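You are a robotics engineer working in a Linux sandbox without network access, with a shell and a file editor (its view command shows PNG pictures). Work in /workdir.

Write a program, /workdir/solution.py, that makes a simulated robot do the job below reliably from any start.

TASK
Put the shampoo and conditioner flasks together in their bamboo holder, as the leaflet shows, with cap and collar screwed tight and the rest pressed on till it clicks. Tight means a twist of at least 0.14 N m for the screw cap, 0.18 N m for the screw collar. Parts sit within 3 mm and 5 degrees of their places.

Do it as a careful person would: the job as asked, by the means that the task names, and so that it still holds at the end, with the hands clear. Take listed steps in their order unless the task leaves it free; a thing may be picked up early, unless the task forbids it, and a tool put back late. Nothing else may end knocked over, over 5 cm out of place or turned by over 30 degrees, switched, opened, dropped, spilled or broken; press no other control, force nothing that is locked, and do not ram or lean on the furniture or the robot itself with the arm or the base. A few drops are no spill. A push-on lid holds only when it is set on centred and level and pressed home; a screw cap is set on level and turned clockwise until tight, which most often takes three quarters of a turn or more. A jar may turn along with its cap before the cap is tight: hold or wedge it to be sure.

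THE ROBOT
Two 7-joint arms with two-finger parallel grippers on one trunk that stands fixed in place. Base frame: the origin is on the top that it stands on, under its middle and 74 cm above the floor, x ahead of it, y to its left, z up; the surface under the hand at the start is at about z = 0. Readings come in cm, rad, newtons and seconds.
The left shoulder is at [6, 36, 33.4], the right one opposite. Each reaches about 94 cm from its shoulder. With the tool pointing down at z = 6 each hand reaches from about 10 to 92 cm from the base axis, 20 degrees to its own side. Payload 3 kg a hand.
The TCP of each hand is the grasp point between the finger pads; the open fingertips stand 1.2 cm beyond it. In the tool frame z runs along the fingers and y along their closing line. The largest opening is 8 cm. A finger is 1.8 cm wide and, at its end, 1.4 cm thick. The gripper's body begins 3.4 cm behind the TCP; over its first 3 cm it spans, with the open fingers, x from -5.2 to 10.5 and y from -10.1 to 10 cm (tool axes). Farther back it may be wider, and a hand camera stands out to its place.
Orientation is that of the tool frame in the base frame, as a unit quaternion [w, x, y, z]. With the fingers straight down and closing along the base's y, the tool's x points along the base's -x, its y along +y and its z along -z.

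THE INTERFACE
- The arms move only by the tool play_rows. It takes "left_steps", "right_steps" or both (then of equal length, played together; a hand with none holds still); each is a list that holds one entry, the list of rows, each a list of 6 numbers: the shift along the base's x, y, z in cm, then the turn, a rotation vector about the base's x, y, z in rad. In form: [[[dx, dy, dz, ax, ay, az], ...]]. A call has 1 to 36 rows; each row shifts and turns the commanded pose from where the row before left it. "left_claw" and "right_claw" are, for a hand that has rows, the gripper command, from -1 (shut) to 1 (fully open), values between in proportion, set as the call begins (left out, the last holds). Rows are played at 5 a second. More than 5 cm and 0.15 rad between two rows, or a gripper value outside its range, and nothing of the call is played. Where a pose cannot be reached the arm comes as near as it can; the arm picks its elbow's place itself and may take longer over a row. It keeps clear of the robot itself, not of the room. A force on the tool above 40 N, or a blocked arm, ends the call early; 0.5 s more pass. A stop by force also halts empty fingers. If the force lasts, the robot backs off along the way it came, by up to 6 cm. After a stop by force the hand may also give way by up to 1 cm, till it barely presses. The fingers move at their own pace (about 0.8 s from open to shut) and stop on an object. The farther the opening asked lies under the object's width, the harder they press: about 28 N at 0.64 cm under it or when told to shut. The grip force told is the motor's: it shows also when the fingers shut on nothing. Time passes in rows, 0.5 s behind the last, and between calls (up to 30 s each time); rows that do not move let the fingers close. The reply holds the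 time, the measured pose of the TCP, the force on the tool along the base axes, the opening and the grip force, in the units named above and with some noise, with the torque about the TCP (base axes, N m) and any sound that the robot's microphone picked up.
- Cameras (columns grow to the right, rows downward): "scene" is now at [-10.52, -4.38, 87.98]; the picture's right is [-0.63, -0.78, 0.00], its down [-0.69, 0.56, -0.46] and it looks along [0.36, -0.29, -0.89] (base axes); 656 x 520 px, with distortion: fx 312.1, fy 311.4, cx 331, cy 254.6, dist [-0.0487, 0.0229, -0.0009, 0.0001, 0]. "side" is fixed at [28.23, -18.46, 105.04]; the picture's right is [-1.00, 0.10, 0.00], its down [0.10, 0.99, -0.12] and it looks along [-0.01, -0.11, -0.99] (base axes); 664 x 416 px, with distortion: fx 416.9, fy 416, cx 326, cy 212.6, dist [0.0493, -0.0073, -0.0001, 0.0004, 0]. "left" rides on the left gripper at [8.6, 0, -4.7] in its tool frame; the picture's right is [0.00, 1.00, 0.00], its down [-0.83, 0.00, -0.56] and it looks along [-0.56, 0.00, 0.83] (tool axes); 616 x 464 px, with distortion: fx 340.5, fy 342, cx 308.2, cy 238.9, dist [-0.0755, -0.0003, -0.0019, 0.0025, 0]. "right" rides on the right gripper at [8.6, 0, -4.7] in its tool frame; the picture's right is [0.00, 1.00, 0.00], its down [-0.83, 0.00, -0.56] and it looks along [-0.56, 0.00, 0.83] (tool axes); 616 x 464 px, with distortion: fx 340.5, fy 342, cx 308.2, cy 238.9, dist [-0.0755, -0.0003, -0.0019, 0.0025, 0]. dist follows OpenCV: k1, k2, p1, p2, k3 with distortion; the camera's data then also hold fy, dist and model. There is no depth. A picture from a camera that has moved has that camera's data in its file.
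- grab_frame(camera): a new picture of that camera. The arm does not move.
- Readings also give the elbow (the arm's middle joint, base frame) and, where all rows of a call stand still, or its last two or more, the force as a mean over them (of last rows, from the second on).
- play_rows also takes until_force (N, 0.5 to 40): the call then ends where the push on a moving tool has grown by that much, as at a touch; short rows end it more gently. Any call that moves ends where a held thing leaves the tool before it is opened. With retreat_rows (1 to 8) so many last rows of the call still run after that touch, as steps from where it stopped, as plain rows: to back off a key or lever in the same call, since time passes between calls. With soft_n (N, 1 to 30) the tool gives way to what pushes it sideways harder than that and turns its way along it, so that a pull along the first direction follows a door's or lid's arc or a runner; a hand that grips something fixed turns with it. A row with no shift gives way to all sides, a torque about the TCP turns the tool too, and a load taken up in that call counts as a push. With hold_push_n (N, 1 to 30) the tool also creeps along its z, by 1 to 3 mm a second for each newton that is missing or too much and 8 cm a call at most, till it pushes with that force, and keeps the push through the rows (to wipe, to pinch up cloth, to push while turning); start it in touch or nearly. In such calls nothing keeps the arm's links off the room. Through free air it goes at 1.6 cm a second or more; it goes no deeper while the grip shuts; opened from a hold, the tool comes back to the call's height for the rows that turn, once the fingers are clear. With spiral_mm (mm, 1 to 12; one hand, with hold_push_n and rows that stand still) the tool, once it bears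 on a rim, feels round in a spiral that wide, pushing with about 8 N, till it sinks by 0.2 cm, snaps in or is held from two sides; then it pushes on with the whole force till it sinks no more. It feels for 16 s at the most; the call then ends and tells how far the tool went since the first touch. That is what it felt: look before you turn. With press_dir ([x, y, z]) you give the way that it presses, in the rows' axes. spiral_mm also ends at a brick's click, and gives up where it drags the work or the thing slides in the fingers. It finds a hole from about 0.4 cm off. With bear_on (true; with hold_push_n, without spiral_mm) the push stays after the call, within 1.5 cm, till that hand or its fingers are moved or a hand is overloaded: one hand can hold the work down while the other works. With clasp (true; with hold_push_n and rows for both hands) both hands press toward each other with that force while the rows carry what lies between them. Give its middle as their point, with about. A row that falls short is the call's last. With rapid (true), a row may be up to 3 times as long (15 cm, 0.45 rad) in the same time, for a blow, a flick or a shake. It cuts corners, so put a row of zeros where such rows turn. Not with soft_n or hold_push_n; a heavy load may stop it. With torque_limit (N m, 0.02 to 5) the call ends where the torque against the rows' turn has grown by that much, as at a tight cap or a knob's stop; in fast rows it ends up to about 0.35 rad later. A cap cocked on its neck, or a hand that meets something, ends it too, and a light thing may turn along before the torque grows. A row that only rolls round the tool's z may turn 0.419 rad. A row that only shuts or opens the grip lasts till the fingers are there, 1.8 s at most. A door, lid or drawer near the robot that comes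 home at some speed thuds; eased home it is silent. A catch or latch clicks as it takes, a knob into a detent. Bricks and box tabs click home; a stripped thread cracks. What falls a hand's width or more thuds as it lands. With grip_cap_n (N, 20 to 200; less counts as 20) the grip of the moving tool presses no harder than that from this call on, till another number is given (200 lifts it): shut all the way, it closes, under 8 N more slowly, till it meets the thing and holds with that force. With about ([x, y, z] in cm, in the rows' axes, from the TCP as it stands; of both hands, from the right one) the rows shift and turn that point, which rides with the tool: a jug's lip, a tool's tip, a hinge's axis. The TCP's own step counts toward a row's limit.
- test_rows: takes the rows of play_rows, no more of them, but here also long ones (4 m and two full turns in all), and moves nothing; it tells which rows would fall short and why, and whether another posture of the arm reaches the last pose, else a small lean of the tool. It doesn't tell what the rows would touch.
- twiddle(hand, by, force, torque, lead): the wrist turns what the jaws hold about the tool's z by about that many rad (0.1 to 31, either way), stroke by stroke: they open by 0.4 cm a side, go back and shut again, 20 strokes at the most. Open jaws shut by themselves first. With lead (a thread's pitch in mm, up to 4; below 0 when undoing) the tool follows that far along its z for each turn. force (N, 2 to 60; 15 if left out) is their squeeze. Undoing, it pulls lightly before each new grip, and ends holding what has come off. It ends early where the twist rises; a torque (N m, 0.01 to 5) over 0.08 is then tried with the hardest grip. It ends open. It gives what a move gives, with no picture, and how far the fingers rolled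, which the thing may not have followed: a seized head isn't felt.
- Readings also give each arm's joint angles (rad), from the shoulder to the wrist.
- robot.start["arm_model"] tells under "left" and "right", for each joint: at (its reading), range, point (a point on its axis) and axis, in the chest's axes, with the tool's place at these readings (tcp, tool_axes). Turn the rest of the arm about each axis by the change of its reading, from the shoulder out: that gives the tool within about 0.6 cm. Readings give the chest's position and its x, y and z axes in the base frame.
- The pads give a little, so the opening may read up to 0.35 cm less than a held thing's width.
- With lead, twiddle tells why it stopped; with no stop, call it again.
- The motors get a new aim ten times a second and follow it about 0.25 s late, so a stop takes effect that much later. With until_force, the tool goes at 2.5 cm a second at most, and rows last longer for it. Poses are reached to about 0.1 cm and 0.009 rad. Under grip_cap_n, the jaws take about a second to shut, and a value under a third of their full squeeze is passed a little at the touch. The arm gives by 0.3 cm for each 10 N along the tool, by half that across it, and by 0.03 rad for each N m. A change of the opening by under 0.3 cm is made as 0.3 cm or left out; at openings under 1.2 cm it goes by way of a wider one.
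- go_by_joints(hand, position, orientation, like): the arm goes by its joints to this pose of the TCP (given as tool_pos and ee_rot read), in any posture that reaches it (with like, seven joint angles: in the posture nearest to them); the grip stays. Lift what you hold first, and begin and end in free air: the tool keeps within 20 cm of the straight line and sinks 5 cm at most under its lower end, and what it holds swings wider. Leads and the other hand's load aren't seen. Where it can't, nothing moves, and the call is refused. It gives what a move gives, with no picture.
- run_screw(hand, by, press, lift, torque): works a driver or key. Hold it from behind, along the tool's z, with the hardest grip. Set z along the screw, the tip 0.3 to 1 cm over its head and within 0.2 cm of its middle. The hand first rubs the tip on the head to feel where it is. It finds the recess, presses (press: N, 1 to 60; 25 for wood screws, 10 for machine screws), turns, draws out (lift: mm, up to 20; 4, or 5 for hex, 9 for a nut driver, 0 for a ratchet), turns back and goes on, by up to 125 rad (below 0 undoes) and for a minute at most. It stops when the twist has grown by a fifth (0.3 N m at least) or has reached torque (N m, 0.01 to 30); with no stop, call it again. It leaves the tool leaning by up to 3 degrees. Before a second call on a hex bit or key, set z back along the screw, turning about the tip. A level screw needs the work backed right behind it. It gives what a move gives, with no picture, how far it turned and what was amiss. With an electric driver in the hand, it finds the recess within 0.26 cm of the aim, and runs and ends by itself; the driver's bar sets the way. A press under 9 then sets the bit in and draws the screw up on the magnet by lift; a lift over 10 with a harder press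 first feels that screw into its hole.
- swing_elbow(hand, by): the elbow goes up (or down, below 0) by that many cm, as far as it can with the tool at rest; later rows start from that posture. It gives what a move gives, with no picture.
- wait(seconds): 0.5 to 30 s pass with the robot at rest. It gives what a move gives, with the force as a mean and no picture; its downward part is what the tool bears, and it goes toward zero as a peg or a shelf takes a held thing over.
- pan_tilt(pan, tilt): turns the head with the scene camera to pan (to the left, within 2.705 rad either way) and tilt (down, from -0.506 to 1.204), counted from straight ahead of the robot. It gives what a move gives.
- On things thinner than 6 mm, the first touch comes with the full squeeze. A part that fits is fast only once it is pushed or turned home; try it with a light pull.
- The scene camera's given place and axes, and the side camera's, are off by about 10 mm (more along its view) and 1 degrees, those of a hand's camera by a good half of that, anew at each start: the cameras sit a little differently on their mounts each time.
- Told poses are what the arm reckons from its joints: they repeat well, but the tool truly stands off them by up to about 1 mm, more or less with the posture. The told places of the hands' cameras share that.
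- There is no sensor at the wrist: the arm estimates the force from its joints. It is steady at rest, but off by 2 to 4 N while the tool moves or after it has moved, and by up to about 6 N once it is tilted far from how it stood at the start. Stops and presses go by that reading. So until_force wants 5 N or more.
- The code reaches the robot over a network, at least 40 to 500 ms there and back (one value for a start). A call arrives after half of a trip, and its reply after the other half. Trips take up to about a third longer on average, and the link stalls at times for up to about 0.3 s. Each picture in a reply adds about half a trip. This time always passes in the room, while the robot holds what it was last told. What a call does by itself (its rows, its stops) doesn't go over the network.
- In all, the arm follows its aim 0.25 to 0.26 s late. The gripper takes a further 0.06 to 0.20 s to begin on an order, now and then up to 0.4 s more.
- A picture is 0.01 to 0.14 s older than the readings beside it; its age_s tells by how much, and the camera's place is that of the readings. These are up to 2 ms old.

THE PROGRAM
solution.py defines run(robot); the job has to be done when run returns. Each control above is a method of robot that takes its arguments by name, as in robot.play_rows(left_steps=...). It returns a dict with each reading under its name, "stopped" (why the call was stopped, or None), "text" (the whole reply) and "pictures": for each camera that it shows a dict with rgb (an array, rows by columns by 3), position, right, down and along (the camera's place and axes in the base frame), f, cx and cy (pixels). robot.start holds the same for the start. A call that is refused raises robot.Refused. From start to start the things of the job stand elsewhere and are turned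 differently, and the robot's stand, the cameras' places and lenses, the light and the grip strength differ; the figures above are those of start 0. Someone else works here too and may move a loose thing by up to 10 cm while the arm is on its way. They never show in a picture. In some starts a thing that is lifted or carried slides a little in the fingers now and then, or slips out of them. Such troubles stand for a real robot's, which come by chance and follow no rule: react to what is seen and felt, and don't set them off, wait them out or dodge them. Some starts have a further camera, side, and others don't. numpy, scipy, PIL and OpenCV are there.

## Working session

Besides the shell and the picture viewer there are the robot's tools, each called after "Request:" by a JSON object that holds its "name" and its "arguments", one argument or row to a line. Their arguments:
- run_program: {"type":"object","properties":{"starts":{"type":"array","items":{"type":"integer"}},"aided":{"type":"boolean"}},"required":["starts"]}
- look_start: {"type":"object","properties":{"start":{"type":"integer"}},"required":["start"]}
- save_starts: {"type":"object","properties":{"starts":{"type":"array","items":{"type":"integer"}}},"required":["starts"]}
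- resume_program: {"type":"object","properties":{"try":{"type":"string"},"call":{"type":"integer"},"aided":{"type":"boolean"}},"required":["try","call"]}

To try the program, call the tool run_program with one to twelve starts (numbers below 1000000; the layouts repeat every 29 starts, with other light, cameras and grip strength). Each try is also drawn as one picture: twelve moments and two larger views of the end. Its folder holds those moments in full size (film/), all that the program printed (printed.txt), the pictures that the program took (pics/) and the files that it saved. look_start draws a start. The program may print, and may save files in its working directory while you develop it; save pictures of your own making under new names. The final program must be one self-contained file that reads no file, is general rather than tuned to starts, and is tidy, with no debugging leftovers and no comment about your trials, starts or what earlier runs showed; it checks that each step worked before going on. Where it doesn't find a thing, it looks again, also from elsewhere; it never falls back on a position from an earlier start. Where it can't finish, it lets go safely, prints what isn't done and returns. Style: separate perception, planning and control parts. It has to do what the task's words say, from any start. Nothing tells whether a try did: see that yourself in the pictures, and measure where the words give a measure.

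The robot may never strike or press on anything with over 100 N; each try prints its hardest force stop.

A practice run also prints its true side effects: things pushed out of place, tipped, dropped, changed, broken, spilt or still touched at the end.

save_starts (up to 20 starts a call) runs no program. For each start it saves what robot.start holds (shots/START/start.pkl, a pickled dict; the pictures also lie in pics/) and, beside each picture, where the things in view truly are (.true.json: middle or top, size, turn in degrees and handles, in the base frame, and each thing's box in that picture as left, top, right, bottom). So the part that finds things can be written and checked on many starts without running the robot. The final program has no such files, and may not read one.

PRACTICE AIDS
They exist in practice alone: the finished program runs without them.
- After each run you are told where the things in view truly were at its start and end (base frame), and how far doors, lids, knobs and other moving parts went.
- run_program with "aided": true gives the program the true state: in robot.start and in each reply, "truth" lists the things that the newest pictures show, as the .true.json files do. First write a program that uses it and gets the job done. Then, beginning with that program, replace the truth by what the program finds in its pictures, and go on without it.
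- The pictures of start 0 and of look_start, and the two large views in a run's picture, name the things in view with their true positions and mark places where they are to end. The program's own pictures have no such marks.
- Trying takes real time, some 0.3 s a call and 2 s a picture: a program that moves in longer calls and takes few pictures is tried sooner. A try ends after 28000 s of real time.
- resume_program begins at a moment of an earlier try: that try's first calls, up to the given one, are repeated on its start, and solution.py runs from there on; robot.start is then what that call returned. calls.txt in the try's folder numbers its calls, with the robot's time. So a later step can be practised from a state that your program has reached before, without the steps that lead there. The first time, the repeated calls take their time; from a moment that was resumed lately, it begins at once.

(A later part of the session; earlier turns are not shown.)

Request:
{"name": "run_program", "arguments": {
  "starts": [11,15,22,102,103,105],
  "aided": true
}}

```text
start 11: the program ran to its end; ended at 1090 s after 541 calls; force stops 0; side effects: none; picture: runs/017_start11/film.png
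truly, at the start (base frame, cm): flask holder middle [24.8, -40.7, 2.1], turned 48.0 degrees; shampoo flask middle [26.0, -15.9, 7.6], turned 116.0 degrees; conditioner flask middle [48.3, -45.8, 7.6], turned -85.0 degrees; inner vial middle [65.7, -38.0, 2.4], turned 116.0 degrees; neck plug middle [31.9, 0.9, 0.9], turned -17.0 degrees; screw cap middle [36.4, -7.8, 1.2], turned -33.0 degrees; oval compartment middle [16.0, -2.0, 2.1], turned 156.0 degrees; short flask top middle [45.0, -14.0, 1.2], turned -2.0 degrees; nozzle insert middle [30.2, -51.1, 1.0], turned -57.0 degrees; screw collar middle [37.7, -21.5, 0.9], turned -12.0 degrees; tall flask top middle [43.0, -29.0, 2.1], turned 151.0 degrees; leaflet middle [56.1, 0.8, 13.3], turned -39.0 degrees
truly, at the end (base frame, cm): flask holder middle [28.4, -34.7, 2.1], turned 49.0 degrees; shampoo flask middle [24.7, -38.4, 8.9], turned 48.0 degrees; conditioner flask middle [31.6, -30.5, 8.9], turned 47.0 degrees; inner vial middle [31.6, -30.6, 15.1], turned -94.0 degrees; neck plug middle [24.7, -38.4, 16.4], turned -179.0 degrees; screw cap middle [24.7, -38.4, 16.4], turned -14.0 degrees; oval compartment middle [24.7, -38.4, 16.8], turned 48.0 degrees; short flask top middle [24.7, -38.4, 19.3], turned 49.0 degrees; nozzle insert middle [31.6, -30.6, 17.9], turned -52.0 degrees; screw collar middle [31.6, -30.5, 16.0], turned -58.0 degrees; tall flask top middle [31.6, -30.5, 17.3], turned -134.0 degrees
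 0.32] err [0.05 0.03 0.02] tilt 0 yaw -0
#486 t=1006.8 carry_out tall flask top left cost 0.4 lean 0 at [24.7 -3.2  4.2] spot None
   v89 sight tall flask top by [0.01 0.1  0.06] err [0.06 0.13 0.02] tilt 0 yaw 3
  #491 play_rows left {'until_force': 14.0} t=1015.6 p=[24.77, -3.07, 4.2] F=[0.7, 0.4, 2.2] o=5.71  
   v90 sight tall flask top by [-0.04 -0.02 -0.04] err [0.02 0.12 0.02] tilt 0 yaw 1
#495 t=1019.8 fit tall flask top
   v91 sight conditioner flask by [ 0.07  0.09 -0.  ] err [ 0.13  0.03 -0.09] tilt 0 yaw 0
   v91 held tall flask top by [-0.06  0.07  0.02] [-0. -0.  1.] err [0.12 0.   0.05] tilt -0 yaw 3
  #505 play_rows left {'until_force': 7.0} t=1038.5 p=[31.7, -30.52, 18.49] F=[-0.3, 1.6, 1.9] o=4.23 stopped in row 21 TOUCH 
  #506 play_rows left {'hold_push_n': 16.0} t=1040.2 p=[31.67, -30.49, 18.35] F=[-1.1, 2.9, 15.1] o=4.23  ['heard: snap']
#508 t=1042.8 confirm tall flask top
   v92 rise tall flask top -0.08 true [14.1, 20.5] tilt 0 err [ 0.11 -0.01 -0.04] tilt 0 yaw 3
#509 t=1042.8 carry_out short flask top left cost 1.1 lean 0 at [ 45.1 -13.9   1.7] spot None
   v93 sight short flask top by [ 0.06 -0.07 -0.01] err [0.16 0.03 0.02] tilt 0 yaw -0
  #515 play_rows left {'until_force': 14.0} t=1051.8 p=[45.18, -14.03, 1.69] F=[1.1, 0.1, 1.9] o=5.63  
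   v94 sight short flask top by [-0.04  0.08 -0.09] err [0.12 0.12 0.02] tilt 0 yaw -5
  #517 play_rows left {'until_force': 14.0} t=1053.2 p=[45.15, -13.85, 1.71] F=[-0.6, -0.2, 1.8] o=5.63  
#520 t=1056.7 fit short flask top
   v95 sight shampoo flask by [ 0.11  0.03 -0.  ] err [ 0.07  0.07 -0.06] tilt 0 yaw 1
   v95 held short flask top by [ 0.02 -0.02  0.06] [-1.  2. -3.] err [ 0.13  0.12 -0.07] tilt 2 yaw -1
   v96 sight shampoo flask by [ 0.    0.05 -0.  ] err [ 0.06  0.11 -0.06] tilt 0 yaw 0
   v96 held short flask top by [ 0.02  0.01 -0.01] [ 0.  0. -1.] err [ 0.15  0.15 -0.07] tilt -2 yaw -0
  #535 play_rows left {'until_force': 7.0} t=1080.2 p=[24.93, -38.36, 19.99] F=[-0.5, -0.1, 4.2] o=4.17 stopped in row 11 TOUCH 
  #536 play_rows left {'hold_push_n': 16.0} t=1081.8 p=[24.9, -38.43, 19.9] F=[0.2, 2.6, 16.3] o=4.17  
  #537 play_rows left {'hold_push_n': 30.0} t=1083.5 p=[24.89, -38.51, 19.79] F=[-0.6, 4.9, 29.8] o=4.17  ['heard: snap']
#539 t=1086.6 confirm short flask top
   v97 rise short flask top -0.04 true [18.1, 20.5] tilt 0 err [0.08 0.06 0.04] tilt 0 yaw -0
#540 t=1086.6 withdraw 
Both flasks are put together in their holder.
cpu 141 robot time 1090.3 views 98 calls 541

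start 15: the program ran to its end; ended at 1028 s after 541 calls; force stops 0; side effects: none; picture: runs/017_start15/film.png
truly, at the start (base frame, cm): flask holder middle [24.5, -14.5, 2.1], turned -46.0 degrees; shampoo flask middle [25.5, 1.0, 7.6], turned 150.0 degrees; conditioner flask middle [45.3, -33.0, 7.6], turned -70.0 degrees; inner vial middle [35.5, -6.8, 2.4], turned -56.0 degrees; neck plug middle [20.3, 8.4, 0.9], turned 130.0 degrees; screw cap middle [19.1, 14.2, 1.2], turned 178.0 degrees; oval compartment middle [11.0, -23.6, 2.1], turned -39.0 degrees; short flask top middle [20.7, -25.8, 1.2], turned 52.0 degrees; nozzle insert middle [62.3, -31.2, 1.0], turned -116.0 degrees; screw collar middle [18.4, -39.2, 0.9], turned -50.0 degrees; tall flask top middle [42.6, -16.0, 2.1], turned 147.0 degrees; leaflet middle [53.0, 4.6, 13.3], turned -39.0 degrees
truly, at the end (base frame, cm): flask holder middle [24.5, -14.5, 2.1], turned -46.0 degrees; shampoo flask middle [21.2, -10.5, 8.9], turned 134.0 degrees; conditioner flask middle [28.4, -18.0, 8.9], turned 132.0 degrees; inner vial middle [28.4, -18.0, 15.1], turned 44.0 degrees; neck plug middle [21.2, -10.5, 16.4], turned -51.0 degrees; screw cap middle [21.2, -10.5, 16.4], turned 60.0 degrees; oval compartment middle [21.2, -10.5, 16.8], turned -47.0 degrees; short flask top middle [21.2, -10.5, 19.3], turned 133.0 degrees; nozzle insert middle [28.4, -18.0, 17.9], turned -163.0 degrees; screw collar middle [28.4, -18.0, 16.0], turned -20.0 degrees; tall flask top middle [28.4, -18.0, 17.3], turned -48.0 degrees
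l flask top
tall flask top: the tall flask top slipped out of the fingers
#489 t=946.8 look_at 
   v91 found tall flask top [ 42.  -12.3   3.2] tilt 0 err [-0.17  0.05  0.01] tilt 0 yaw 0
#491 t=948.2 look_at 
#493 t=952.4 carry_out tall flask top left cost 0.3 lean 0 at [ 42.  -12.3   4.2] spot None
   v93 sight tall flask top by [ 0.06 -0.03 -0.01] err [-0.11  0.01  0.01] tilt 0 yaw -0
  #498 play_rows left {'until_force': 14.0} t=961.3 p=[42.13, -12.32, 4.28] F=[-0.6, -0.2, 1.6] o=5.7  
   v94 sight tall flask top by [ 0.03 -0.02  0.  ] err [-0.08 -0.01  0.01] tilt 0 yaw 0
#502 t=965.2 fit tall flask top
   v95 sight conditioner flask by [-0.19 -0.06 -0.  ] err [-0.12  0.01 -0.09] tilt 0 yaw -0
   v95 held tall flask top by [-0.04 -0.    0.11] [-0.  0. -0.] err [-0.15  0.    0.02] tilt 0 yaw 0
  #511 play_rows left {'until_force': 7.0} t=982.5 p=[28.26, -18.03, 18.52] F=[-1.2, 0.7, 2.7] o=4.24 stopped in row 20 TOUCH 
  #512 play_rows left {'hold_push_n': 16.0} t=984.1 p=[28.36, -18.09, 18.46] F=[-2.4, 1.9, 14.9] o=4.24  
  #513 play_rows left {'hold_push_n': 30.0} t=985.8 p=[28.39, -18.17, 18.37] F=[-4.1, 5.4, 30.3] o=4.24  ['heard: snap']
#515 t=989.0 confirm tall flask top
   v96 rise tall flask top -0.07 true [14.1, 20.5] tilt 0 err [-0.04 -0.05 -0.04] tilt 0 yaw -0
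#516 t=989.0 carry_out short flask top left cost 0.4 lean 0 at [ 54.  -22.    1.7] spot None
   v97 sight short flask top by [-0.02 -0.02  0.01] err [-0.16 -0.02  0.02] tilt 0 yaw 0
  #521 play_rows left {'until_force': 14.0} t=996.5 p=[53.99, -22.02, 1.72] F=[-0.8, -0.3, 2.6] o=5.64  
   v98 sight short flask top by [ 0.04  0.03 -0.06] err [-0.12  0.    0.02] tilt 0 yaw -3
#525 t=1000.5 fit short flask top
   v99 sight shampoo flask by [-0.1   0.19 -0.01] err [-0.15  0.03 -0.07] tilt 0 yaw 0
   v99 held short flask top by [ 0.08 -0.01  0.02] [-1.  1.  1.] err [-0.22  0.1   0.01] tilt 0 yaw -0
  #535 play_rows left {'until_force': 7.0} t=1018.5 p=[21.14, -10.5, 20.02] F=[-0.5, 0.2, 2.8] o=4.17 stopped in row 10 TOUCH 
  #536 play_rows left {'hold_push_n': 16.0} t=1020.0 p=[21.2, -10.57, 19.92] F=[-1.6, 1.3, 16.0] o=4.17  
  #537 play_rows left {'hold_push_n': 30.0} t=1021.6 p=[21.23, -10.66, 19.81] F=[-2.4, 3.9, 29.2] o=4.17  ['heard: snap']
#539 t=1024.9 confirm short flask top
   v100 rise short flask top 0.17 true [18.1, 20.5] tilt 0 err [-0.11 -0.01  0.02] tilt 0 yaw 1
#540 t=1024.9 withdraw 
Both flasks are put together in their holder.
cpu 125 robot time 1027.9 views 101 calls 541

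start 22: the program ran to its end; ended at 80 s after 65 calls; force stops 0; side effects: none; picture: runs/017_start22/film.png
truly, at the start (base frame, cm): flask holder middle [37.8, 20.5, 2.1], turned 55.0 degrees; shampoo flask middle [56.1, 26.1, 7.6], turned 158.0 degrees; conditioner flask middle [26.6, 38.8, 7.6], turned 109.0 degrees; inner vial middle [43.7, 12.0, 2.4], turned -66.0 degrees; neck plug middle [41.8, 47.5, 0.9], turned -80.0 degrees; screw cap middle [48.9, 35.4, 1.2], turned -148.0 degrees; oval compartment middle [32.9, 53.5, 2.1], turned 21.0 degrees; short flask top middle [54.8, 43.6, 1.2], turned -1.0 degrees; nozzle insert middle [4.2, 16.8, 1.0], turned 31.0 degrees; screw collar middle [8.6, 11.3, 0.9], turned -142.0 degrees; tall flask top middle [22.1, 10.5, 2.1], turned 10.0 degrees; leaflet middle [62.5, 6.0, 13.3], turned -130.0 degrees
truly, at the end (base frame, cm): flask holder middle [37.8, 20.5, 2.1], turned 55.0 degrees; shampoo flask middle [56.1, 26.1, 7.6], turned 158.0 degrees; conditioner flask middle [26.6, 38.8, 7.6], turned 109.0 degrees; inner vial middle [43.7, 12.0, 2.4], turned -66.0 degrees; neck plug middle [41.8, 47.5, 0.9], turned -80.0 degrees; screw cap middle [48.9, 35.4, 1.2], turned -148.0 degrees; oval compartment middle [32.9, 53.5, 2.1], turned 21.0 degrees; short flask top middle [54.8, 43.6, 1.2], turned -1.0 degrees; nozzle insert middle [4.2, 16.8, 1.0], turned 31.0 degrees; screw collar middle [8.6, 11.3, 0.9], turned -142.0 degrees; tall flask top middle [22.1, 10.5, 2.1], turned 10.0 degrees
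way there; nothing moved
shampoo flask: the right arm has no way (it found no way there; nothing moved)
#39 t=72.6 look_at 
  #40 go_by_joints REFUSED it found no way there; nothing moved
  #41 go_by_joints REFUSED it found no way there; nothing moved
  #42 go_by_joints REFUSED it found no way there; nothing moved
  #44 go_by_joints REFUSED it found no way there; nothing moved
shampoo flask: the right arm has no way (it found no way there; nothing moved)
#44 t=74.0 look_at 
  #45 go_by_joints REFUSED it found no way there; nothing moved
  #46 go_by_joints REFUSED it found no way there; nothing moved
  #47 go_by_joints REFUSED it found no way there; nothing moved
  #48 go_by_joints REFUSED it found no way there; nothing moved
shampoo flask: the right arm has no way (it found no way there; nothing moved)
#48 t=74.0 look_at 
  #49 go_by_joints REFUSED it found no way there; nothing moved
  #50 go_by_joints REFUSED it found no way there; nothing moved
  #51 go_by_joints REFUSED it found no way there; nothing moved
  #52 go_by_joints REFUSED it found no way there; nothing moved
shampoo flask: the right arm has no way (it found no way there; nothing moved)
#52 t=74.0 look_at 
  #53 go_by_joints REFUSED it found no way there; nothing moved
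  #54 go_by_joints REFUSED it found no way there; nothing moved
  #55 go_by_joints REFUSED it found no way there; nothing moved
  #56 go_by_joints REFUSED it found no way there; nothing moved
shampoo flask: the right arm has no way (it found no way there; nothing moved)
#56 t=74.0 look_at 
  #57 go_by_joints REFUSED it found no way there; nothing moved
  #58 go_by_joints REFUSED it found no way there; nothing moved
  #59 go_by_joints REFUSED it found no way there; nothing moved
  #60 go_by_joints REFUSED it found no way there; nothing moved
shampoo flask: the right arm has no way (it found no way there; nothing moved)
#60 t=74.0 look_at 
  #61 go_by_joints REFUSED it found no way there; nothing moved
  #62 go_by_joints REFUSED it found no way there; nothing moved
  #63 go_by_joints REFUSED it found no way there; nothing moved
  #64 go_by_joints REFUSED it found no way there; nothing moved
shampoo flask: the right arm has no way (it found no way there; nothing moved)
Stopped: the shampoo flask could not be fitted.
#64 t=74.0 withdraw 
Not done: shampoo flask, conditioner flask, neck plug, inner vial, screw cap, nozzle insert, screw collar, oval compartment, tall flask top, short flask top
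cpu 28 robot time 80.3 views 9 calls 65

start 102: the program ran to its end; ended at 704 s after 308 calls; force stops 0; side effects: none; picture: runs/017_start102/film.png
truly, at the start (base frame, cm): flask holder middle [24.5, -14.5, 2.1], turned -46.0 degrees; shampoo flask middle [25.5, 1.0, 7.6], turned 150.0 degrees; conditioner flask middle [45.3, -33.0, 7.6], turned -70.0 degrees; inner vial middle [35.5, -6.8, 2.4], turned -56.0 degrees; neck plug middle [20.3, 8.4, 0.9], turned 130.0 degrees; screw cap middle [19.1, 14.2, 1.2], turned 178.0 degrees; oval compartment middle [11.0, -23.6, 2.1], turned -39.0 degrees; short flask top middle [20.7, -25.8, 1.2], turned 52.0 degrees; nozzle insert middle [62.3, -31.2, 1.0], turned -116.0 degrees; screw collar middle [18.4, -39.2, 0.9], turned -50.0 degrees; tall flask top middle [42.6, -16.0, 2.1], turned 147.0 degrees; leaflet middle [53.0, 4.6, 13.3], turned -39.0 degrees
truly, at the end (base frame, cm): flask holder middle [24.5, -14.5, 2.1], turned -46.0 degrees; shampoo flask middle [21.2, -10.5, 8.9], turned 135.0 degrees; conditioner flask middle [28.4, -18.0, 8.9], turned 133.0 degrees; inner vial middle [28.4, -18.0, 15.1], turned -59.0 degrees; neck plug middle [21.2, -10.5, 16.4], turned -36.0 degrees; screw cap middle [21.2, -10.5, 16.4], turned 27.0 degrees; oval compartment middle [11.0, -23.6, 2.1], turned -39.0 degrees; short flask top middle [54.0, -22.2, 1.2], turned 92.0 degrees; nozzle insert middle [28.4, -18.0, 17.9], turned -95.0 degrees; screw collar middle [28.4, -18.0, 16.0], turned -93.0 degrees; tall flask top middle [42.6, -16.0, 2.1], turned 147.0 degrees
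y [ 0.04 -0.01 -0.  ] err [ 0.01 -0.03 -0.05] tilt 0 yaw 0
  #250 play_rows left {'until_force': 14.0} t=532.8 p=[18.99, -39.11, 1.73] F=[2.5, 1.6, -1.5] o=5.15  
   v51 sight screw collar by [-0.12 -0.03  0.04] err [-0.11 -0.06 -0.05] tilt 0 yaw 0
  #252 play_rows left {'until_force': 14.0} t=534.4 p=[18.89, -39.05, 1.7] F=[1.4, 1.6, -0.6] o=5.15  
#255 t=538.3 put_down 
   v52 held screw collar by [ 0.04 -0.03 -0.01] [-0. -1.  0.] err [0.07 0.01 0.06] tilt -0 yaw 0
  #267 play_rows left {'until_force': 6.0} t=561.1 p=[28.57, -0.03, 1.76] F=[-0.4, 3.4, 1.1] o=3.61 stopped in row 6 TOUCH 
   v53 sight screw collar by [-0.11  0.01  0.03] err [-0.11  0.01 -0.05] tilt 0 yaw 0
#270 t=563.5 carry_out screw collar left cost 0.4 lean 0 at [27.9  0.   1.6] spot None
   v54 sight screw collar by [ 0.04 -0.04 -0.01] err [-0.07 -0.02 -0.05] tilt 0 yaw 0
  #276 play_rows left {'until_force': 14.0} t=574.6 p=[27.97, 0.01, 1.68] F=[0.0, 0.3, 0.7] o=5.12  
   v55 sight screw collar by [ 0.06  0.04 -0.03] err [-0.02  0.02 -0.05] tilt 0 yaw 0
#280 t=578.6 fit screw collar
   v56 sight conditioner flask by [-0.06  0.1  -0.  ] err [-0.04 -0.03 -0.07] tilt 1 yaw -0
   v56 held screw collar by [ 0.07 -0.    0.03] [-1.  2.  0.] err [0.01 0.02 0.05] tilt 1 yaw 0
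  #290 play_rows left {'until_force': 7.0} t=596.2 p=[28.45, -18.21, 18.33] F=[1.2, 1.6, -0.1] o=3.59 stopped in row 14 TOUCH 
  #291 play_rows left {'hold_push_n': 10} t=597.9 p=[28.43, -18.24, 17.89] F=[-0.2, 3.1, 9.7] o=3.59  
   v57 sight conditioner flask by [ 0.16  0.05 -0.01] err [ 0.04  0.   -0.08] tilt 1 yaw -1
   v57 held screw collar by [ 0.03  0.01 -0.01] [-0.  7.  0.] err [ 0.01  0.04 -0.  ] tilt 1 yaw 0
   v58 sight conditioner flask by [-0.   -0.02 -0.  ] err [ 0.04 -0.01 -0.04] tilt 1 yaw -1
   v58 held screw collar by [ 0.01  0.   -0.01] [ 0. -0.  0.] err [0.04 0.05 0.05] tilt 1 yaw 0
  #300 play_rows left {'until_force': 7.0} t=611.0 p=[28.43, -18.06, 17.44] F=[0.4, 1.5, 1.5] o=3.59 stopped in row 16 TOUCH 
  #305 twiddle left {'by': 15} t=676.5 p=[28.27, -18.01, 17.03] F=[0.8, 1.3, -0.4] o=5.54 the twist at the wrist rose to the torque asked for ['fingers rolled: 12.479', 'strokes: 7']
#306 t=677.8 confirm screw collar
   v59 rise screw collar -0.23 true [15.2, 16.9] tilt 0 err [-0.03  0.02  0.1 ] tilt 0 yaw 0
Stopped: there is no way to bring the oval compartment to its seat.
#307 t=677.8 withdraw 
Not done: oval compartment, tall flask top, short flask top
cpu 104 robot time 704.4 views 60 calls 308

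start 103: the program ran to its end; ended at 854 s after 391 calls; force stops 0; side effects: none; picture: runs/017_start103/film.png
truly, at the start (base frame, cm): flask holder middle [34.3, -24.1, 2.1], turned 42.0 degrees; shampoo flask middle [28.9, -40.7, 7.6], turned 122.0 degrees; conditioner flask middle [63.2, -45.7, 7.6], turned -51.0 degrees; inner vial middle [23.1, -44.9, 2.4], turned -121.0 degrees; neck plug middle [14.8, -16.2, 0.9], turned -141.0 degrees; screw cap middle [25.2, -16.9, 1.2], turned 101.0 degrees; oval compartment middle [29.6, -6.1, 2.1], turned 67.0 degrees; short flask top middle [22.3, 4.4, 1.2], turned -4.0 degrees; nozzle insert middle [54.9, -31.8, 1.0], turned 89.0 degrees; screw collar middle [52.4, -17.0, 0.9], turned 74.0 degrees; tall flask top middle [43.9, -38.1, 2.1], turned -76.0 degrees; leaflet middle [55.8, 1.0, 13.3], turned -46.0 degrees
truly, at the end (base frame, cm): flask holder middle [34.3, -24.1, 2.1], turned 42.0 degrees; shampoo flask middle [30.2, -27.3, 8.9], turned -139.0 degrees; conditioner flask middle [38.0, -20.3, 8.9], turned 43.0 degrees; inner vial middle [38.0, -20.3, 15.1], turned 149.0 degrees; neck plug middle [30.2, -27.3, 16.4], turned -115.0 degrees; screw cap middle [30.2, -27.3, 16.4], turned 36.0 degrees; oval compartment middle [30.2, -27.3, 16.8], turned -139.0 degrees; short flask top middle [30.2, -27.3, 19.3], turned -138.0 degrees; nozzle insert middle [38.0, -20.3, 17.9], turned -62.0 degrees; screw collar middle [38.0, -20.3, 16.0], turned 36.0 degrees; tall flask top middle [38.0, -20.3, 17.3], turned -136.0 degrees
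']
#334 t=740.3 confirm oval compartment
   v64 rise oval compartment 0.07 true [14.1, 19.5] tilt 0 err [-0.02  0.01 -0.04] tilt 0 yaw 1
#335 t=740.3 carry_out tall flask top right cost 14.2 lean 2 at [ 43.  -38.4   2.1] spot None
   v65 sight tall flask top by [-0.05  0.16 -0.  ] err [ 0.05  0.06 -0.02] tilt -0 yaw -0
  #343 play_rows right {'until_force': 14.0} t=765.2 p=[43.02, -38.3, 2.05] F=[0.3, 0.9, 0.3] o=7.99  
   v66 sight tall flask top by [ 0.22 -0.02 -0.01] err [ 0.26  0.07 -0.02] tilt -0 yaw -1
  #345 play_rows right {'until_force': 14.0} t=766.7 p=[43.17, -38.3, 2.09] F=[0.0, 0.6, 0.1] o=7.99  
#348 t=770.9 fit tall flask top
   v67 sight conditioner flask by [0. 0. 0.] err [ 0.03 -0.   -0.05] tilt 1 yaw 0
   v67 held tall flask top by [ 0.02  0.   -0.02] [-0. -0. -1.] err [-0.07  0.04 -0.13] tilt -0 yaw -0
  #358 play_rows right {'until_force': 7.0} t=793.1 p=[37.94, -20.31, 18.21] F=[-0.7, 0.6, 3.6] o=6.73 stopped in row 21 TOUCH 
  #359 play_rows right {'hold_push_n': 16.0} t=794.9 p=[37.93, -20.27, 18.05] F=[-1.6, -0.1, 13.7] o=6.73  ['heard: snap']
#361 t=798.2 confirm tall flask top
   v68 rise tall flask top -0.05 true [14.1, 20.5] tilt 0 err [-0.01 -0.03 -0.04] tilt 0 yaw -2
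#362 t=798.2 carry_out short flask top left cost 2.7 lean 20 at [22.3  4.4  1.7] spot None
   v69 sight short flask top by [-0.    0.02  0.  ] err [0.03 0.02 0.02] tilt 0 yaw 0
  #370 play_rows left {'until_force': 14.0} t=816.2 p=[22.29, 4.32, 1.71] F=[1.4, -0.2, 0.0] o=5.44  
   v70 sight short flask top by [-0.06  0.02  0.01] err [-0.04  0.04  0.02] tilt 0 yaw 1
  #372 play_rows left {'until_force': 14.0} t=817.9 p=[22.26, 4.48, 1.69] F=[0.3, 0.0, -1.6] o=5.44  
#375 t=822.1 fit short flask top
   v71 sight shampoo flask by [ 0.05  0.06 -0.  ] err [ 0.11  0.01 -0.06] tilt 0 yaw 1
   v71 held short flask top by [ 0.14  0.03 -0.1 ] [2. 2. 0.] err [0.2  0.04 0.22] tilt 3 yaw 1
  #385 play_rows left {'until_force': 7.0} t=842.8 p=[30.21, -27.41, 20.03] F=[0.9, -0.2, 1.6] o=4.14 stopped in row 10 TOUCH 
  #386 play_rows left {'hold_push_n': 16.0} t=844.6 p=[30.23, -27.44, 19.88] F=[1.4, 4.2, 15.6] o=4.14  
  #387 play_rows left {'hold_push_n': 30.0} t=846.3 p=[30.24, -27.54, 19.76] F=[0.7, 7.8, 29.2] o=4.18  ['heard: snap']
#389 t=849.9 confirm short flask top
   v72 rise short flask top 0.03 true [18.1, 20.5] tilt 0 err [ 0.05 -0.01  0.04] tilt 0 yaw -0
#390 t=849.9 withdraw 
Both flasks are put together in their holder.
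cpu 83 robot time 853.5 views 73 calls 391

start 105: the program ran to its end; ended at 1117 s after 517 calls; force stops 0; side effects: none; picture: runs/017_start105/film.png
truly, at the start (base frame, cm): flask holder middle [43.1, 34.3, 2.1], turned 47.0 degrees; shampoo flask middle [46.2, 20.9, 7.6], turned 49.0 degrees; conditioner flask middle [24.5, -0.6, 7.6], turned 100.0 degrees; inner vial middle [33.9, 19.5, 2.4], turned 98.0 degrees; neck plug middle [24.3, 34.9, 0.9], turned -55.0 degrees; screw cap middle [16.1, 27.2, 1.2], turned 11.0 degrees; oval compartment middle [36.9, 44.3, 2.1], turned -12.0 degrees; short flask top middle [57.8, 35.9, 1.2], turned 32.0 degrees; nozzle insert middle [46.8, 12.6, 1.0], turned 109.0 degrees; screw collar middle [33.9, 9.0, 0.9], turned -80.0 degrees; tall flask top middle [18.9, 9.5, 2.1], turned -161.0 degrees; leaflet middle [55.9, 0.8, 13.3], turned -140.0 degrees
truly, at the end (base frame, cm): flask holder middle [43.1, 34.3, 2.1], turned 47.0 degrees; shampoo flask middle [39.3, 30.8, 8.9], turned 48.0 degrees; conditioner flask middle [46.3, 38.4, 8.9], turned -131.0 degrees; inner vial middle [46.3, 38.4, 15.1], turned 124.0 degrees; neck plug middle [39.3, 30.8, 16.4], turned -83.0 degrees; screw cap middle [39.3, 30.8, 16.4], turned 16.0 degrees; oval compartment middle [39.3, 30.8, 16.8], turned -133.0 degrees; short flask top middle [39.3, 30.8, 19.3], turned 48.0 degrees; nozzle insert middle [46.3, 38.4, 18.0], turned 127.0 degrees; screw collar middle [46.3, 38.4, 16.0], turned 153.0 degrees; tall flask top middle [46.3, 38.4, 17.3], turned 48.0 degrees
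ingers
#461 t=1014.0 look_at 
   v92 found tall flask top [17.8 -5.5  3.2] tilt 0 err [0.   0.09 0.01] tilt 0 yaw 2
#463 t=1015.7 look_at 
#465 t=1021.1 carry_out tall flask top left cost 1.0 lean 0 at [17.8 -5.5  4.2] spot None
   v94 sight tall flask top by [ 0.02 -0.04 -0.03] err [0.02 0.05 0.01] tilt 0 yaw -0
  #470 play_rows left {'until_force': 14.0} t=1032.6 p=[17.83, -5.54, 4.18] F=[1.6, 1.0, -1.2] o=5.67  
   v95 sight tall flask top by [-0.04 -0.01  0.03] err [-0.02  0.04  0.01] tilt 0 yaw 2
#474 t=1037.5 fit tall flask top
   v96 sight conditioner flask by [ 0.13 -0.02 -0.01] err [-0.01  0.14 -0.09] tilt 0 yaw 0
   v96 held tall flask top by [-0.09 -0.01  0.03] [-0.  0. -1.] err [-0.04 -0.01 -0.05] tilt 0 yaw -1
  #483 play_rows left {'until_force': 7.0} t=1059.8 p=[46.4, 38.56, 18.42] F=[0.4, 1.7, -0.1] o=4.24 stopped in row 21 TOUCH 
  #484 play_rows left {'hold_push_n': 16.0} t=1061.6 p=[46.48, 38.53, 18.38] F=[-1.5, 1.2, 16.5] o=4.24  
  #485 play_rows left {'hold_push_n': 30.0} t=1063.4 p=[46.5, 38.53, 18.28] F=[-5.3, -0.9, 30.8] o=4.24  ['heard: snap']
#487 t=1066.9 confirm tall flask top
   v97 rise tall flask top -0.08 true [14.1, 20.5] tilt 0 err [-0.03  0.13 -0.04] tilt 0 yaw -1
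#488 t=1066.9 carry_out short flask top left cost 2.7 lean 20 at [57.8 35.9  1.7] spot None
   v98 sight short flask top by [-0.01  0.01  0.01] err [-0.06  0.01  0.02] tilt 0 yaw 1
  #494 play_rows left {'until_force': 14.0} t=1079.6 p=[57.72, 35.84, 1.67] F=[1.6, 1.2, -0.3] o=5.64  
   v99 sight short flask top by [0.03 0.02 0.03] err [-0.03  0.02  0.02] tilt 0 yaw 3
#498 t=1085.3 fit short flask top
   v100 sight shampoo flask by [ 0.11 -0.21 -0.  ] err [-0.08  0.04 -0.09] tilt 0 yaw 0
   v100 held short flask top by [-0.06  0.01  0.04] [-1.  3.  1.] err [-0.06 -0.   -0.12] tilt 2 yaw -0
   v101 sight shampoo flask by [ 0.05  0.   -0.  ] err [-0.05  0.05 -0.1 ] tilt 0 yaw -0
   v101 held short flask top by [-0.08 -0.    0.32] [1. 1. 0.] err [-0.08  0.01 -0.06] tilt 1 yaw -1
  #512 play_rows left {'until_force': 7.0} t=1107.4 p=[39.23, 30.8, 21.26] F=[1.1, 1.7, 0.3] o=4.16 stopped in row 7 TOUCH 
  #513 play_rows left {'hold_push_n': 16.0} t=1109.2 p=[39.36, 30.79, 20.13] F=[-1.0, -1.2, 15.8] o=4.16  ['heard: snap']
#515 t=1113.1 confirm short flask top
   v102 rise short flask top 0.02 true [18.1, 20.5] tilt 0 err [0.01 0.08 0.01] tilt 0 yaw -1
#516 t=1113.1 withdraw 
Both flasks are put together in their holder.
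cpu 109 robot time 1116.9 views 103 calls 517
```

```bash
cd /workdir; grep -v "^  #" runs/017_start22/printed.txt | head -60; echo ======; grep -v "^  #" runs/017_start11/printed.txt | grep -v "sight\|held\|rise" | head -120
```

```text
#0 t=0.0 survey 
   v0 found leaflet [63.   6.6  2.1] tilt 0 err [0.5 0.6] yaw 0.0
   v1 found flask holder [38.  20.8  2.1] tilt 0 err [0.21 0.32 0.  ] tilt 0 yaw 0
#6 t=10.8 calibrate 
#6 t=10.8 look_at 
   v2 found shampoo flask [55.5 25.6  7.5] tilt 0 err [-0.55 -0.53 -0.09] tilt 0 yaw 3
   v2 found conditioner flask [26.  38.7  7.5] tilt 0 err [-0.57 -0.12 -0.09] tilt 0 yaw 0
   v2 found tall flask top [21.5 10.1  2.1] tilt 90 err [-0.59 -0.42 -0.02] tilt -0 yaw 0
   v2 found oval compartment [32.4 52.9  2.1] tilt 90 err [-0.52 -0.56  0.  ] tilt -0 yaw 1
   v2 found short flask top [54.1 42.8  1.2] tilt 0 err [-0.73 -0.78  0.02] tilt 0 yaw 1
   v2 found inner vial [43.2 11.5  2.3] tilt 0 err [-0.5  -0.45 -0.08] tilt 0 yaw 0
   v2 found screw collar [ 8.  10.9  0.8] tilt 0 err [-0.61 -0.43 -0.05] tilt 0 yaw 0
   v2 found screw cap [48.3 34.8  1.1] tilt 0 err [-0.62 -0.6  -0.06] tilt 0 yaw 0
   v2 found neck plug [41.2 46.7  0.8] tilt 0 err [-0.58 -0.84 -0.06] tilt 0 yaw 0
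#8 t=13.5 look_at 
#10 t=25.1 look_at 
#12 t=32.2 look_at 
#12 t=32.2 look_at 
   v2 leaflet refined err [0. 0.] yaw 0.4
   mount right [-0.27   0.313  0.122 -0.001 -0.006 -0.003] holder err [-0.02  0.03  0.  ] tilt 0 yaw -0
#14 t=35.9 look_at 
   v6 found nozzle insert [ 4.  16.8  1. ] tilt 0 err [-0.19 -0.01 -0.03] tilt 0 yaw 0
#16 t=48.9 look_at 
#18 t=53.6 look_at 
#20 t=58.7 look_at 
shampoo flask: the right arm has no way (it found no way there; nothing moved)
#33 t=70.4 look_at 
shampoo flask: the right arm has no way (it found no way there; nothing moved)
#39 t=72.6 look_at 
shampoo flask: the right arm has no way (it found no way there; nothing moved)
#44 t=74.0 look_at 
shampoo flask: the right arm has no way (it found no way there; nothing moved)
#48 t=74.0 look_at 
shampoo flask: the right arm has no way (it found no way there; nothing moved)
#52 t=74.0 look_at 
shampoo flask: the right arm has no way (it found no way there; nothing moved)
#56 t=74.0 look_at 
shampoo flask: the right arm has no way (it found no way there; nothing moved)
#60 t=74.0 look_at 
shampoo flask: the right arm has no way (it found no way there; nothing moved)
Stopped: the shampoo flask could not be fitted.
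#64 t=74.0 withdraw 
Not done: shampoo flask, conditioner flask, neck plug, inner vial, screw cap, nozzle insert, screw collar, oval compartment, tall flask top, short flask top
cpu 28 robot time 80.3 views 9 calls 65
======
#0 t=0.0 survey 
   v0 found leaflet [53.3  3.4  2.1] tilt 0 err [-2.8  2.6] yaw 0.5
   v1 found flask holder [ 22.6 -38.3   2.1] tilt 0 err [-2.23  2.37  0.  ] tilt 0 yaw 1
#6 t=10.6 calibrate 
#6 t=10.6 look_at 
   v2 found shampoo flask [ 26.2 -16.2   7.5] tilt 0 err [ 0.19 -0.3  -0.09] tilt 0 yaw -0
   v2 found tall flask top [ 43.3 -29.3   2.1] tilt 90 err [ 0.29 -0.27 -0.02] tilt -0 yaw -0
   v2 found screw collar [ 49.4 -49.5   1.8] tilt 90 err [ 11.66 -27.97   0.91] tilt 90 yaw 0 BAD
   v2 found nozzle insert [ 30.5 -51.7   1. ] tilt 0 err [ 0.34 -0.65 -0.03] tilt 0 yaw 0
#8 t=13.9 look_at 
#11 t=26.8 look_at 
   v4 found conditioner flask [ 49.2 -46.5   7.5] tilt 0 err [ 0.93 -0.71 -0.09] tilt 0 yaw 1
#15 t=35.1 look_at 
#15 t=35.1 look_at 
   v5 found screw collar [ 37.2 -21.9   1.8] tilt 90 err [-0.53 -0.43  0.91] tilt 90 yaw 0 BAD
   v2 LOST screw collar by [0. 0. 0. 0. 0. 0.] err [-0.53 -0.43  0.91] tilt 90 yaw 0 BAD
   v5 found screw collar [ 37.2 -22.2   1.8] tilt 90 err [-0.5  -0.7   0.91] tilt 90 yaw 0 BAD
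   mount left [-0.199 -0.099 -0.089  0.002 -0.004 -0.003] holder err [0.08 0.06 0.  ] tilt 0 yaw 0
#18 t=42.0 look_at 
#21 t=59.3 look_at 
   v7 found oval compartment [16.  -2.   2.1] tilt 90 err [0.04 0.04 0.  ] tilt -0 yaw 1
   v7 found short flask top [ 45.1 -13.9   1.2] tilt 0 err [0.07 0.06 0.02] tilt 0 yaw 0
   v7 found screw cap [36.5 -7.7  1.1] tilt 0 err [ 0.09  0.05 -0.07] tilt 0 yaw 0
   v7 found neck plug [31.9  0.9  0.8] tilt 0 err [ 0.05  0.01 -0.06] tilt 0 yaw 0
   v7 MOVED screw collar by [ 0.1  0.  -1.8 -1.5  0.5  0.5] err [ 0.05  0.04 -0.05] tilt 0 yaw 0
   v7 leaflet refined err [0.  0.6] yaw -0.1
#23 t=65.5 look_at 
#23 t=65.5 look_at 
#26 t=77.0 calibrate 
#26 t=77.0 look_at 
#28 t=79.0 look_at 
#30 t=84.3 look_at 
#32 t=87.0 look_at 
   mount right [ 0.489  0.135 -0.986 -0.     0.015  0.004] holder err [-0.01  0.04  0.  ] tilt 0 yaw 0
#34 t=92.9 look_at 
#36 t=100.1 look_at 
#38 t=104.6 look_at 
   v14 found inner vial [ 65.7 -38.1   2.3] tilt 0 err [-0.05 -0.07 -0.08] tilt 0 yaw 0
#40 t=107.6 look_at 
#42 t=112.4 carry_out tall flask top right cost 1.0 lean 27 at [ 43.3 -28.4   2.7] spot [25.2 -7.6  2.1]
#51 t=146.7 put_down 
#61 t=161.1 carry_out flask holder left cost 2.3 lean 0 at [ 30.7 -33.4   3.4] spot [ 28.3 -34.6   0. ]
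#77 t=204.0 carry_out shampoo flask left cost 1.2 lean 20 at [ 26.  -15.9  12.2] spot None
#88 t=223.4 fit shampoo flask
#99 t=239.9 confirm shampoo flask
#100 t=239.9 carry_out conditioner flask right cost 2.9 lean 48 at [ 48.4 -45.9  12.2] spot None
#112 t=262.4 fit conditioner flask
#126 t=284.4 confirm conditioner flask
#127 t=284.4 carry_out neck plug left cost 2.7 lean 0 at [32.   0.8  2.1] spot None
#140 t=306.8 fit neck plug
#158 t=341.0 confirm neck plug
#159 t=341.0 carry_out inner vial right cost 4.9 lean 0 at [ 65.7 -38.1   5.2] spot [26.  4.  0.]
#171 t=367.4 put_down 
#184 t=388.0 carry_out inner vial left cost 2.5 lean 0 at [25.9  4.   5.2] spot None
inner vial: the inner vial slipped out of the fingers
#197 t=412.5 look_at 
   v42 found inner vial [29.1  1.4  1.4] tilt 86 err [ 0.15  0.06 -0.06] tilt 0 yaw 0
#199 t=414.9 look_at 
#201 t=420.7 carry_out inner vial right cost 4.4 lean 42 at [28.6  1.7  2. ] spot [22.  12.3  1.3]
#215 t=447.4 put_down 
#224 t=458.4 carry_out inner vial left cost 13.0 lean 42 at [22.2  9.5  2. ] spot [26.  4.  0.]
#238 t=485.8 put_down 
#253 t=510.5 carry_out inner vial left cost 1.7 lean 0 at [25.5  4.2  5.2] spot None
#263 t=526.0 fit inner vial
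#281 t=556.0 confirm inner vial
#282 t=556.0 press_again inner vial
#293 t=570.8 carry_out screw cap left cost 1.4 lean 0 at [36.4 -7.9  2. ] spot None
#303 t=583.4 fit screw cap
#327 t=684.4 confirm screw cap
#328 t=684.4 carry_out nozzle insert right cost 5.6 lean 27 at [ 30.9 -51.4   1.7] spot [ 36. -12.   0.]
#342 t=712.6 put_down 
#355 t=733.0 carry_out nozzle insert left cost 1.5 lean 0 at [ 36.  -12.    2.1] spot None
#368 t=755.9 fit nozzle insert
#387 t=782.3 confirm nozzle insert
#388 t=782.3 carry_out screw collar left cost 1.2 lean 0 at [ 37.7 -21.6   1.6] spot None
#398 t=795.2 fit screw collar
#410 t=874.4 confirm screw collar
#411 t=874.4 carry_out oval compartment right cost 9.2 lean 48 at [16.3 -1.5  2.7] spot [16.  0.  0.]
#425 t=904.6 put_down 
#435 t=918.2 carry_out oval compartment left cost 3.6 lean 20 at [16.2  0.1  2.8] spot None
#448 t=939.7 fit oval compartment
#465 t=970.3 confirm oval compartment
#466 t=970.3 carry_out tall flask top left cost 6.3 lean 15 at [28.4 -5.9  2.7] spot [24. -2.  0.]
#477 t=993.4 put_down 
#486 t=1006.8 carry_out tall flask top left cost 0.4 lean 0 at [24.7 -3.2  4.2] spot None
#495 t=1019.8 fit tall flask top
#508 t=1042.8 confirm tall flask top
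#509 t=1042.8 carry_out short flask top left cost 1.1 lean 0 at [ 45.1 -13.9   1.7] spot None
#520 t=1056.7 fit short flask top
#539 t=1086.6 confirm short flask top
#540 t=1086.6 withdraw 
Both flasks are put together in their holder.
cpu 141 robot time 1090.3 views 98 calls 541
```

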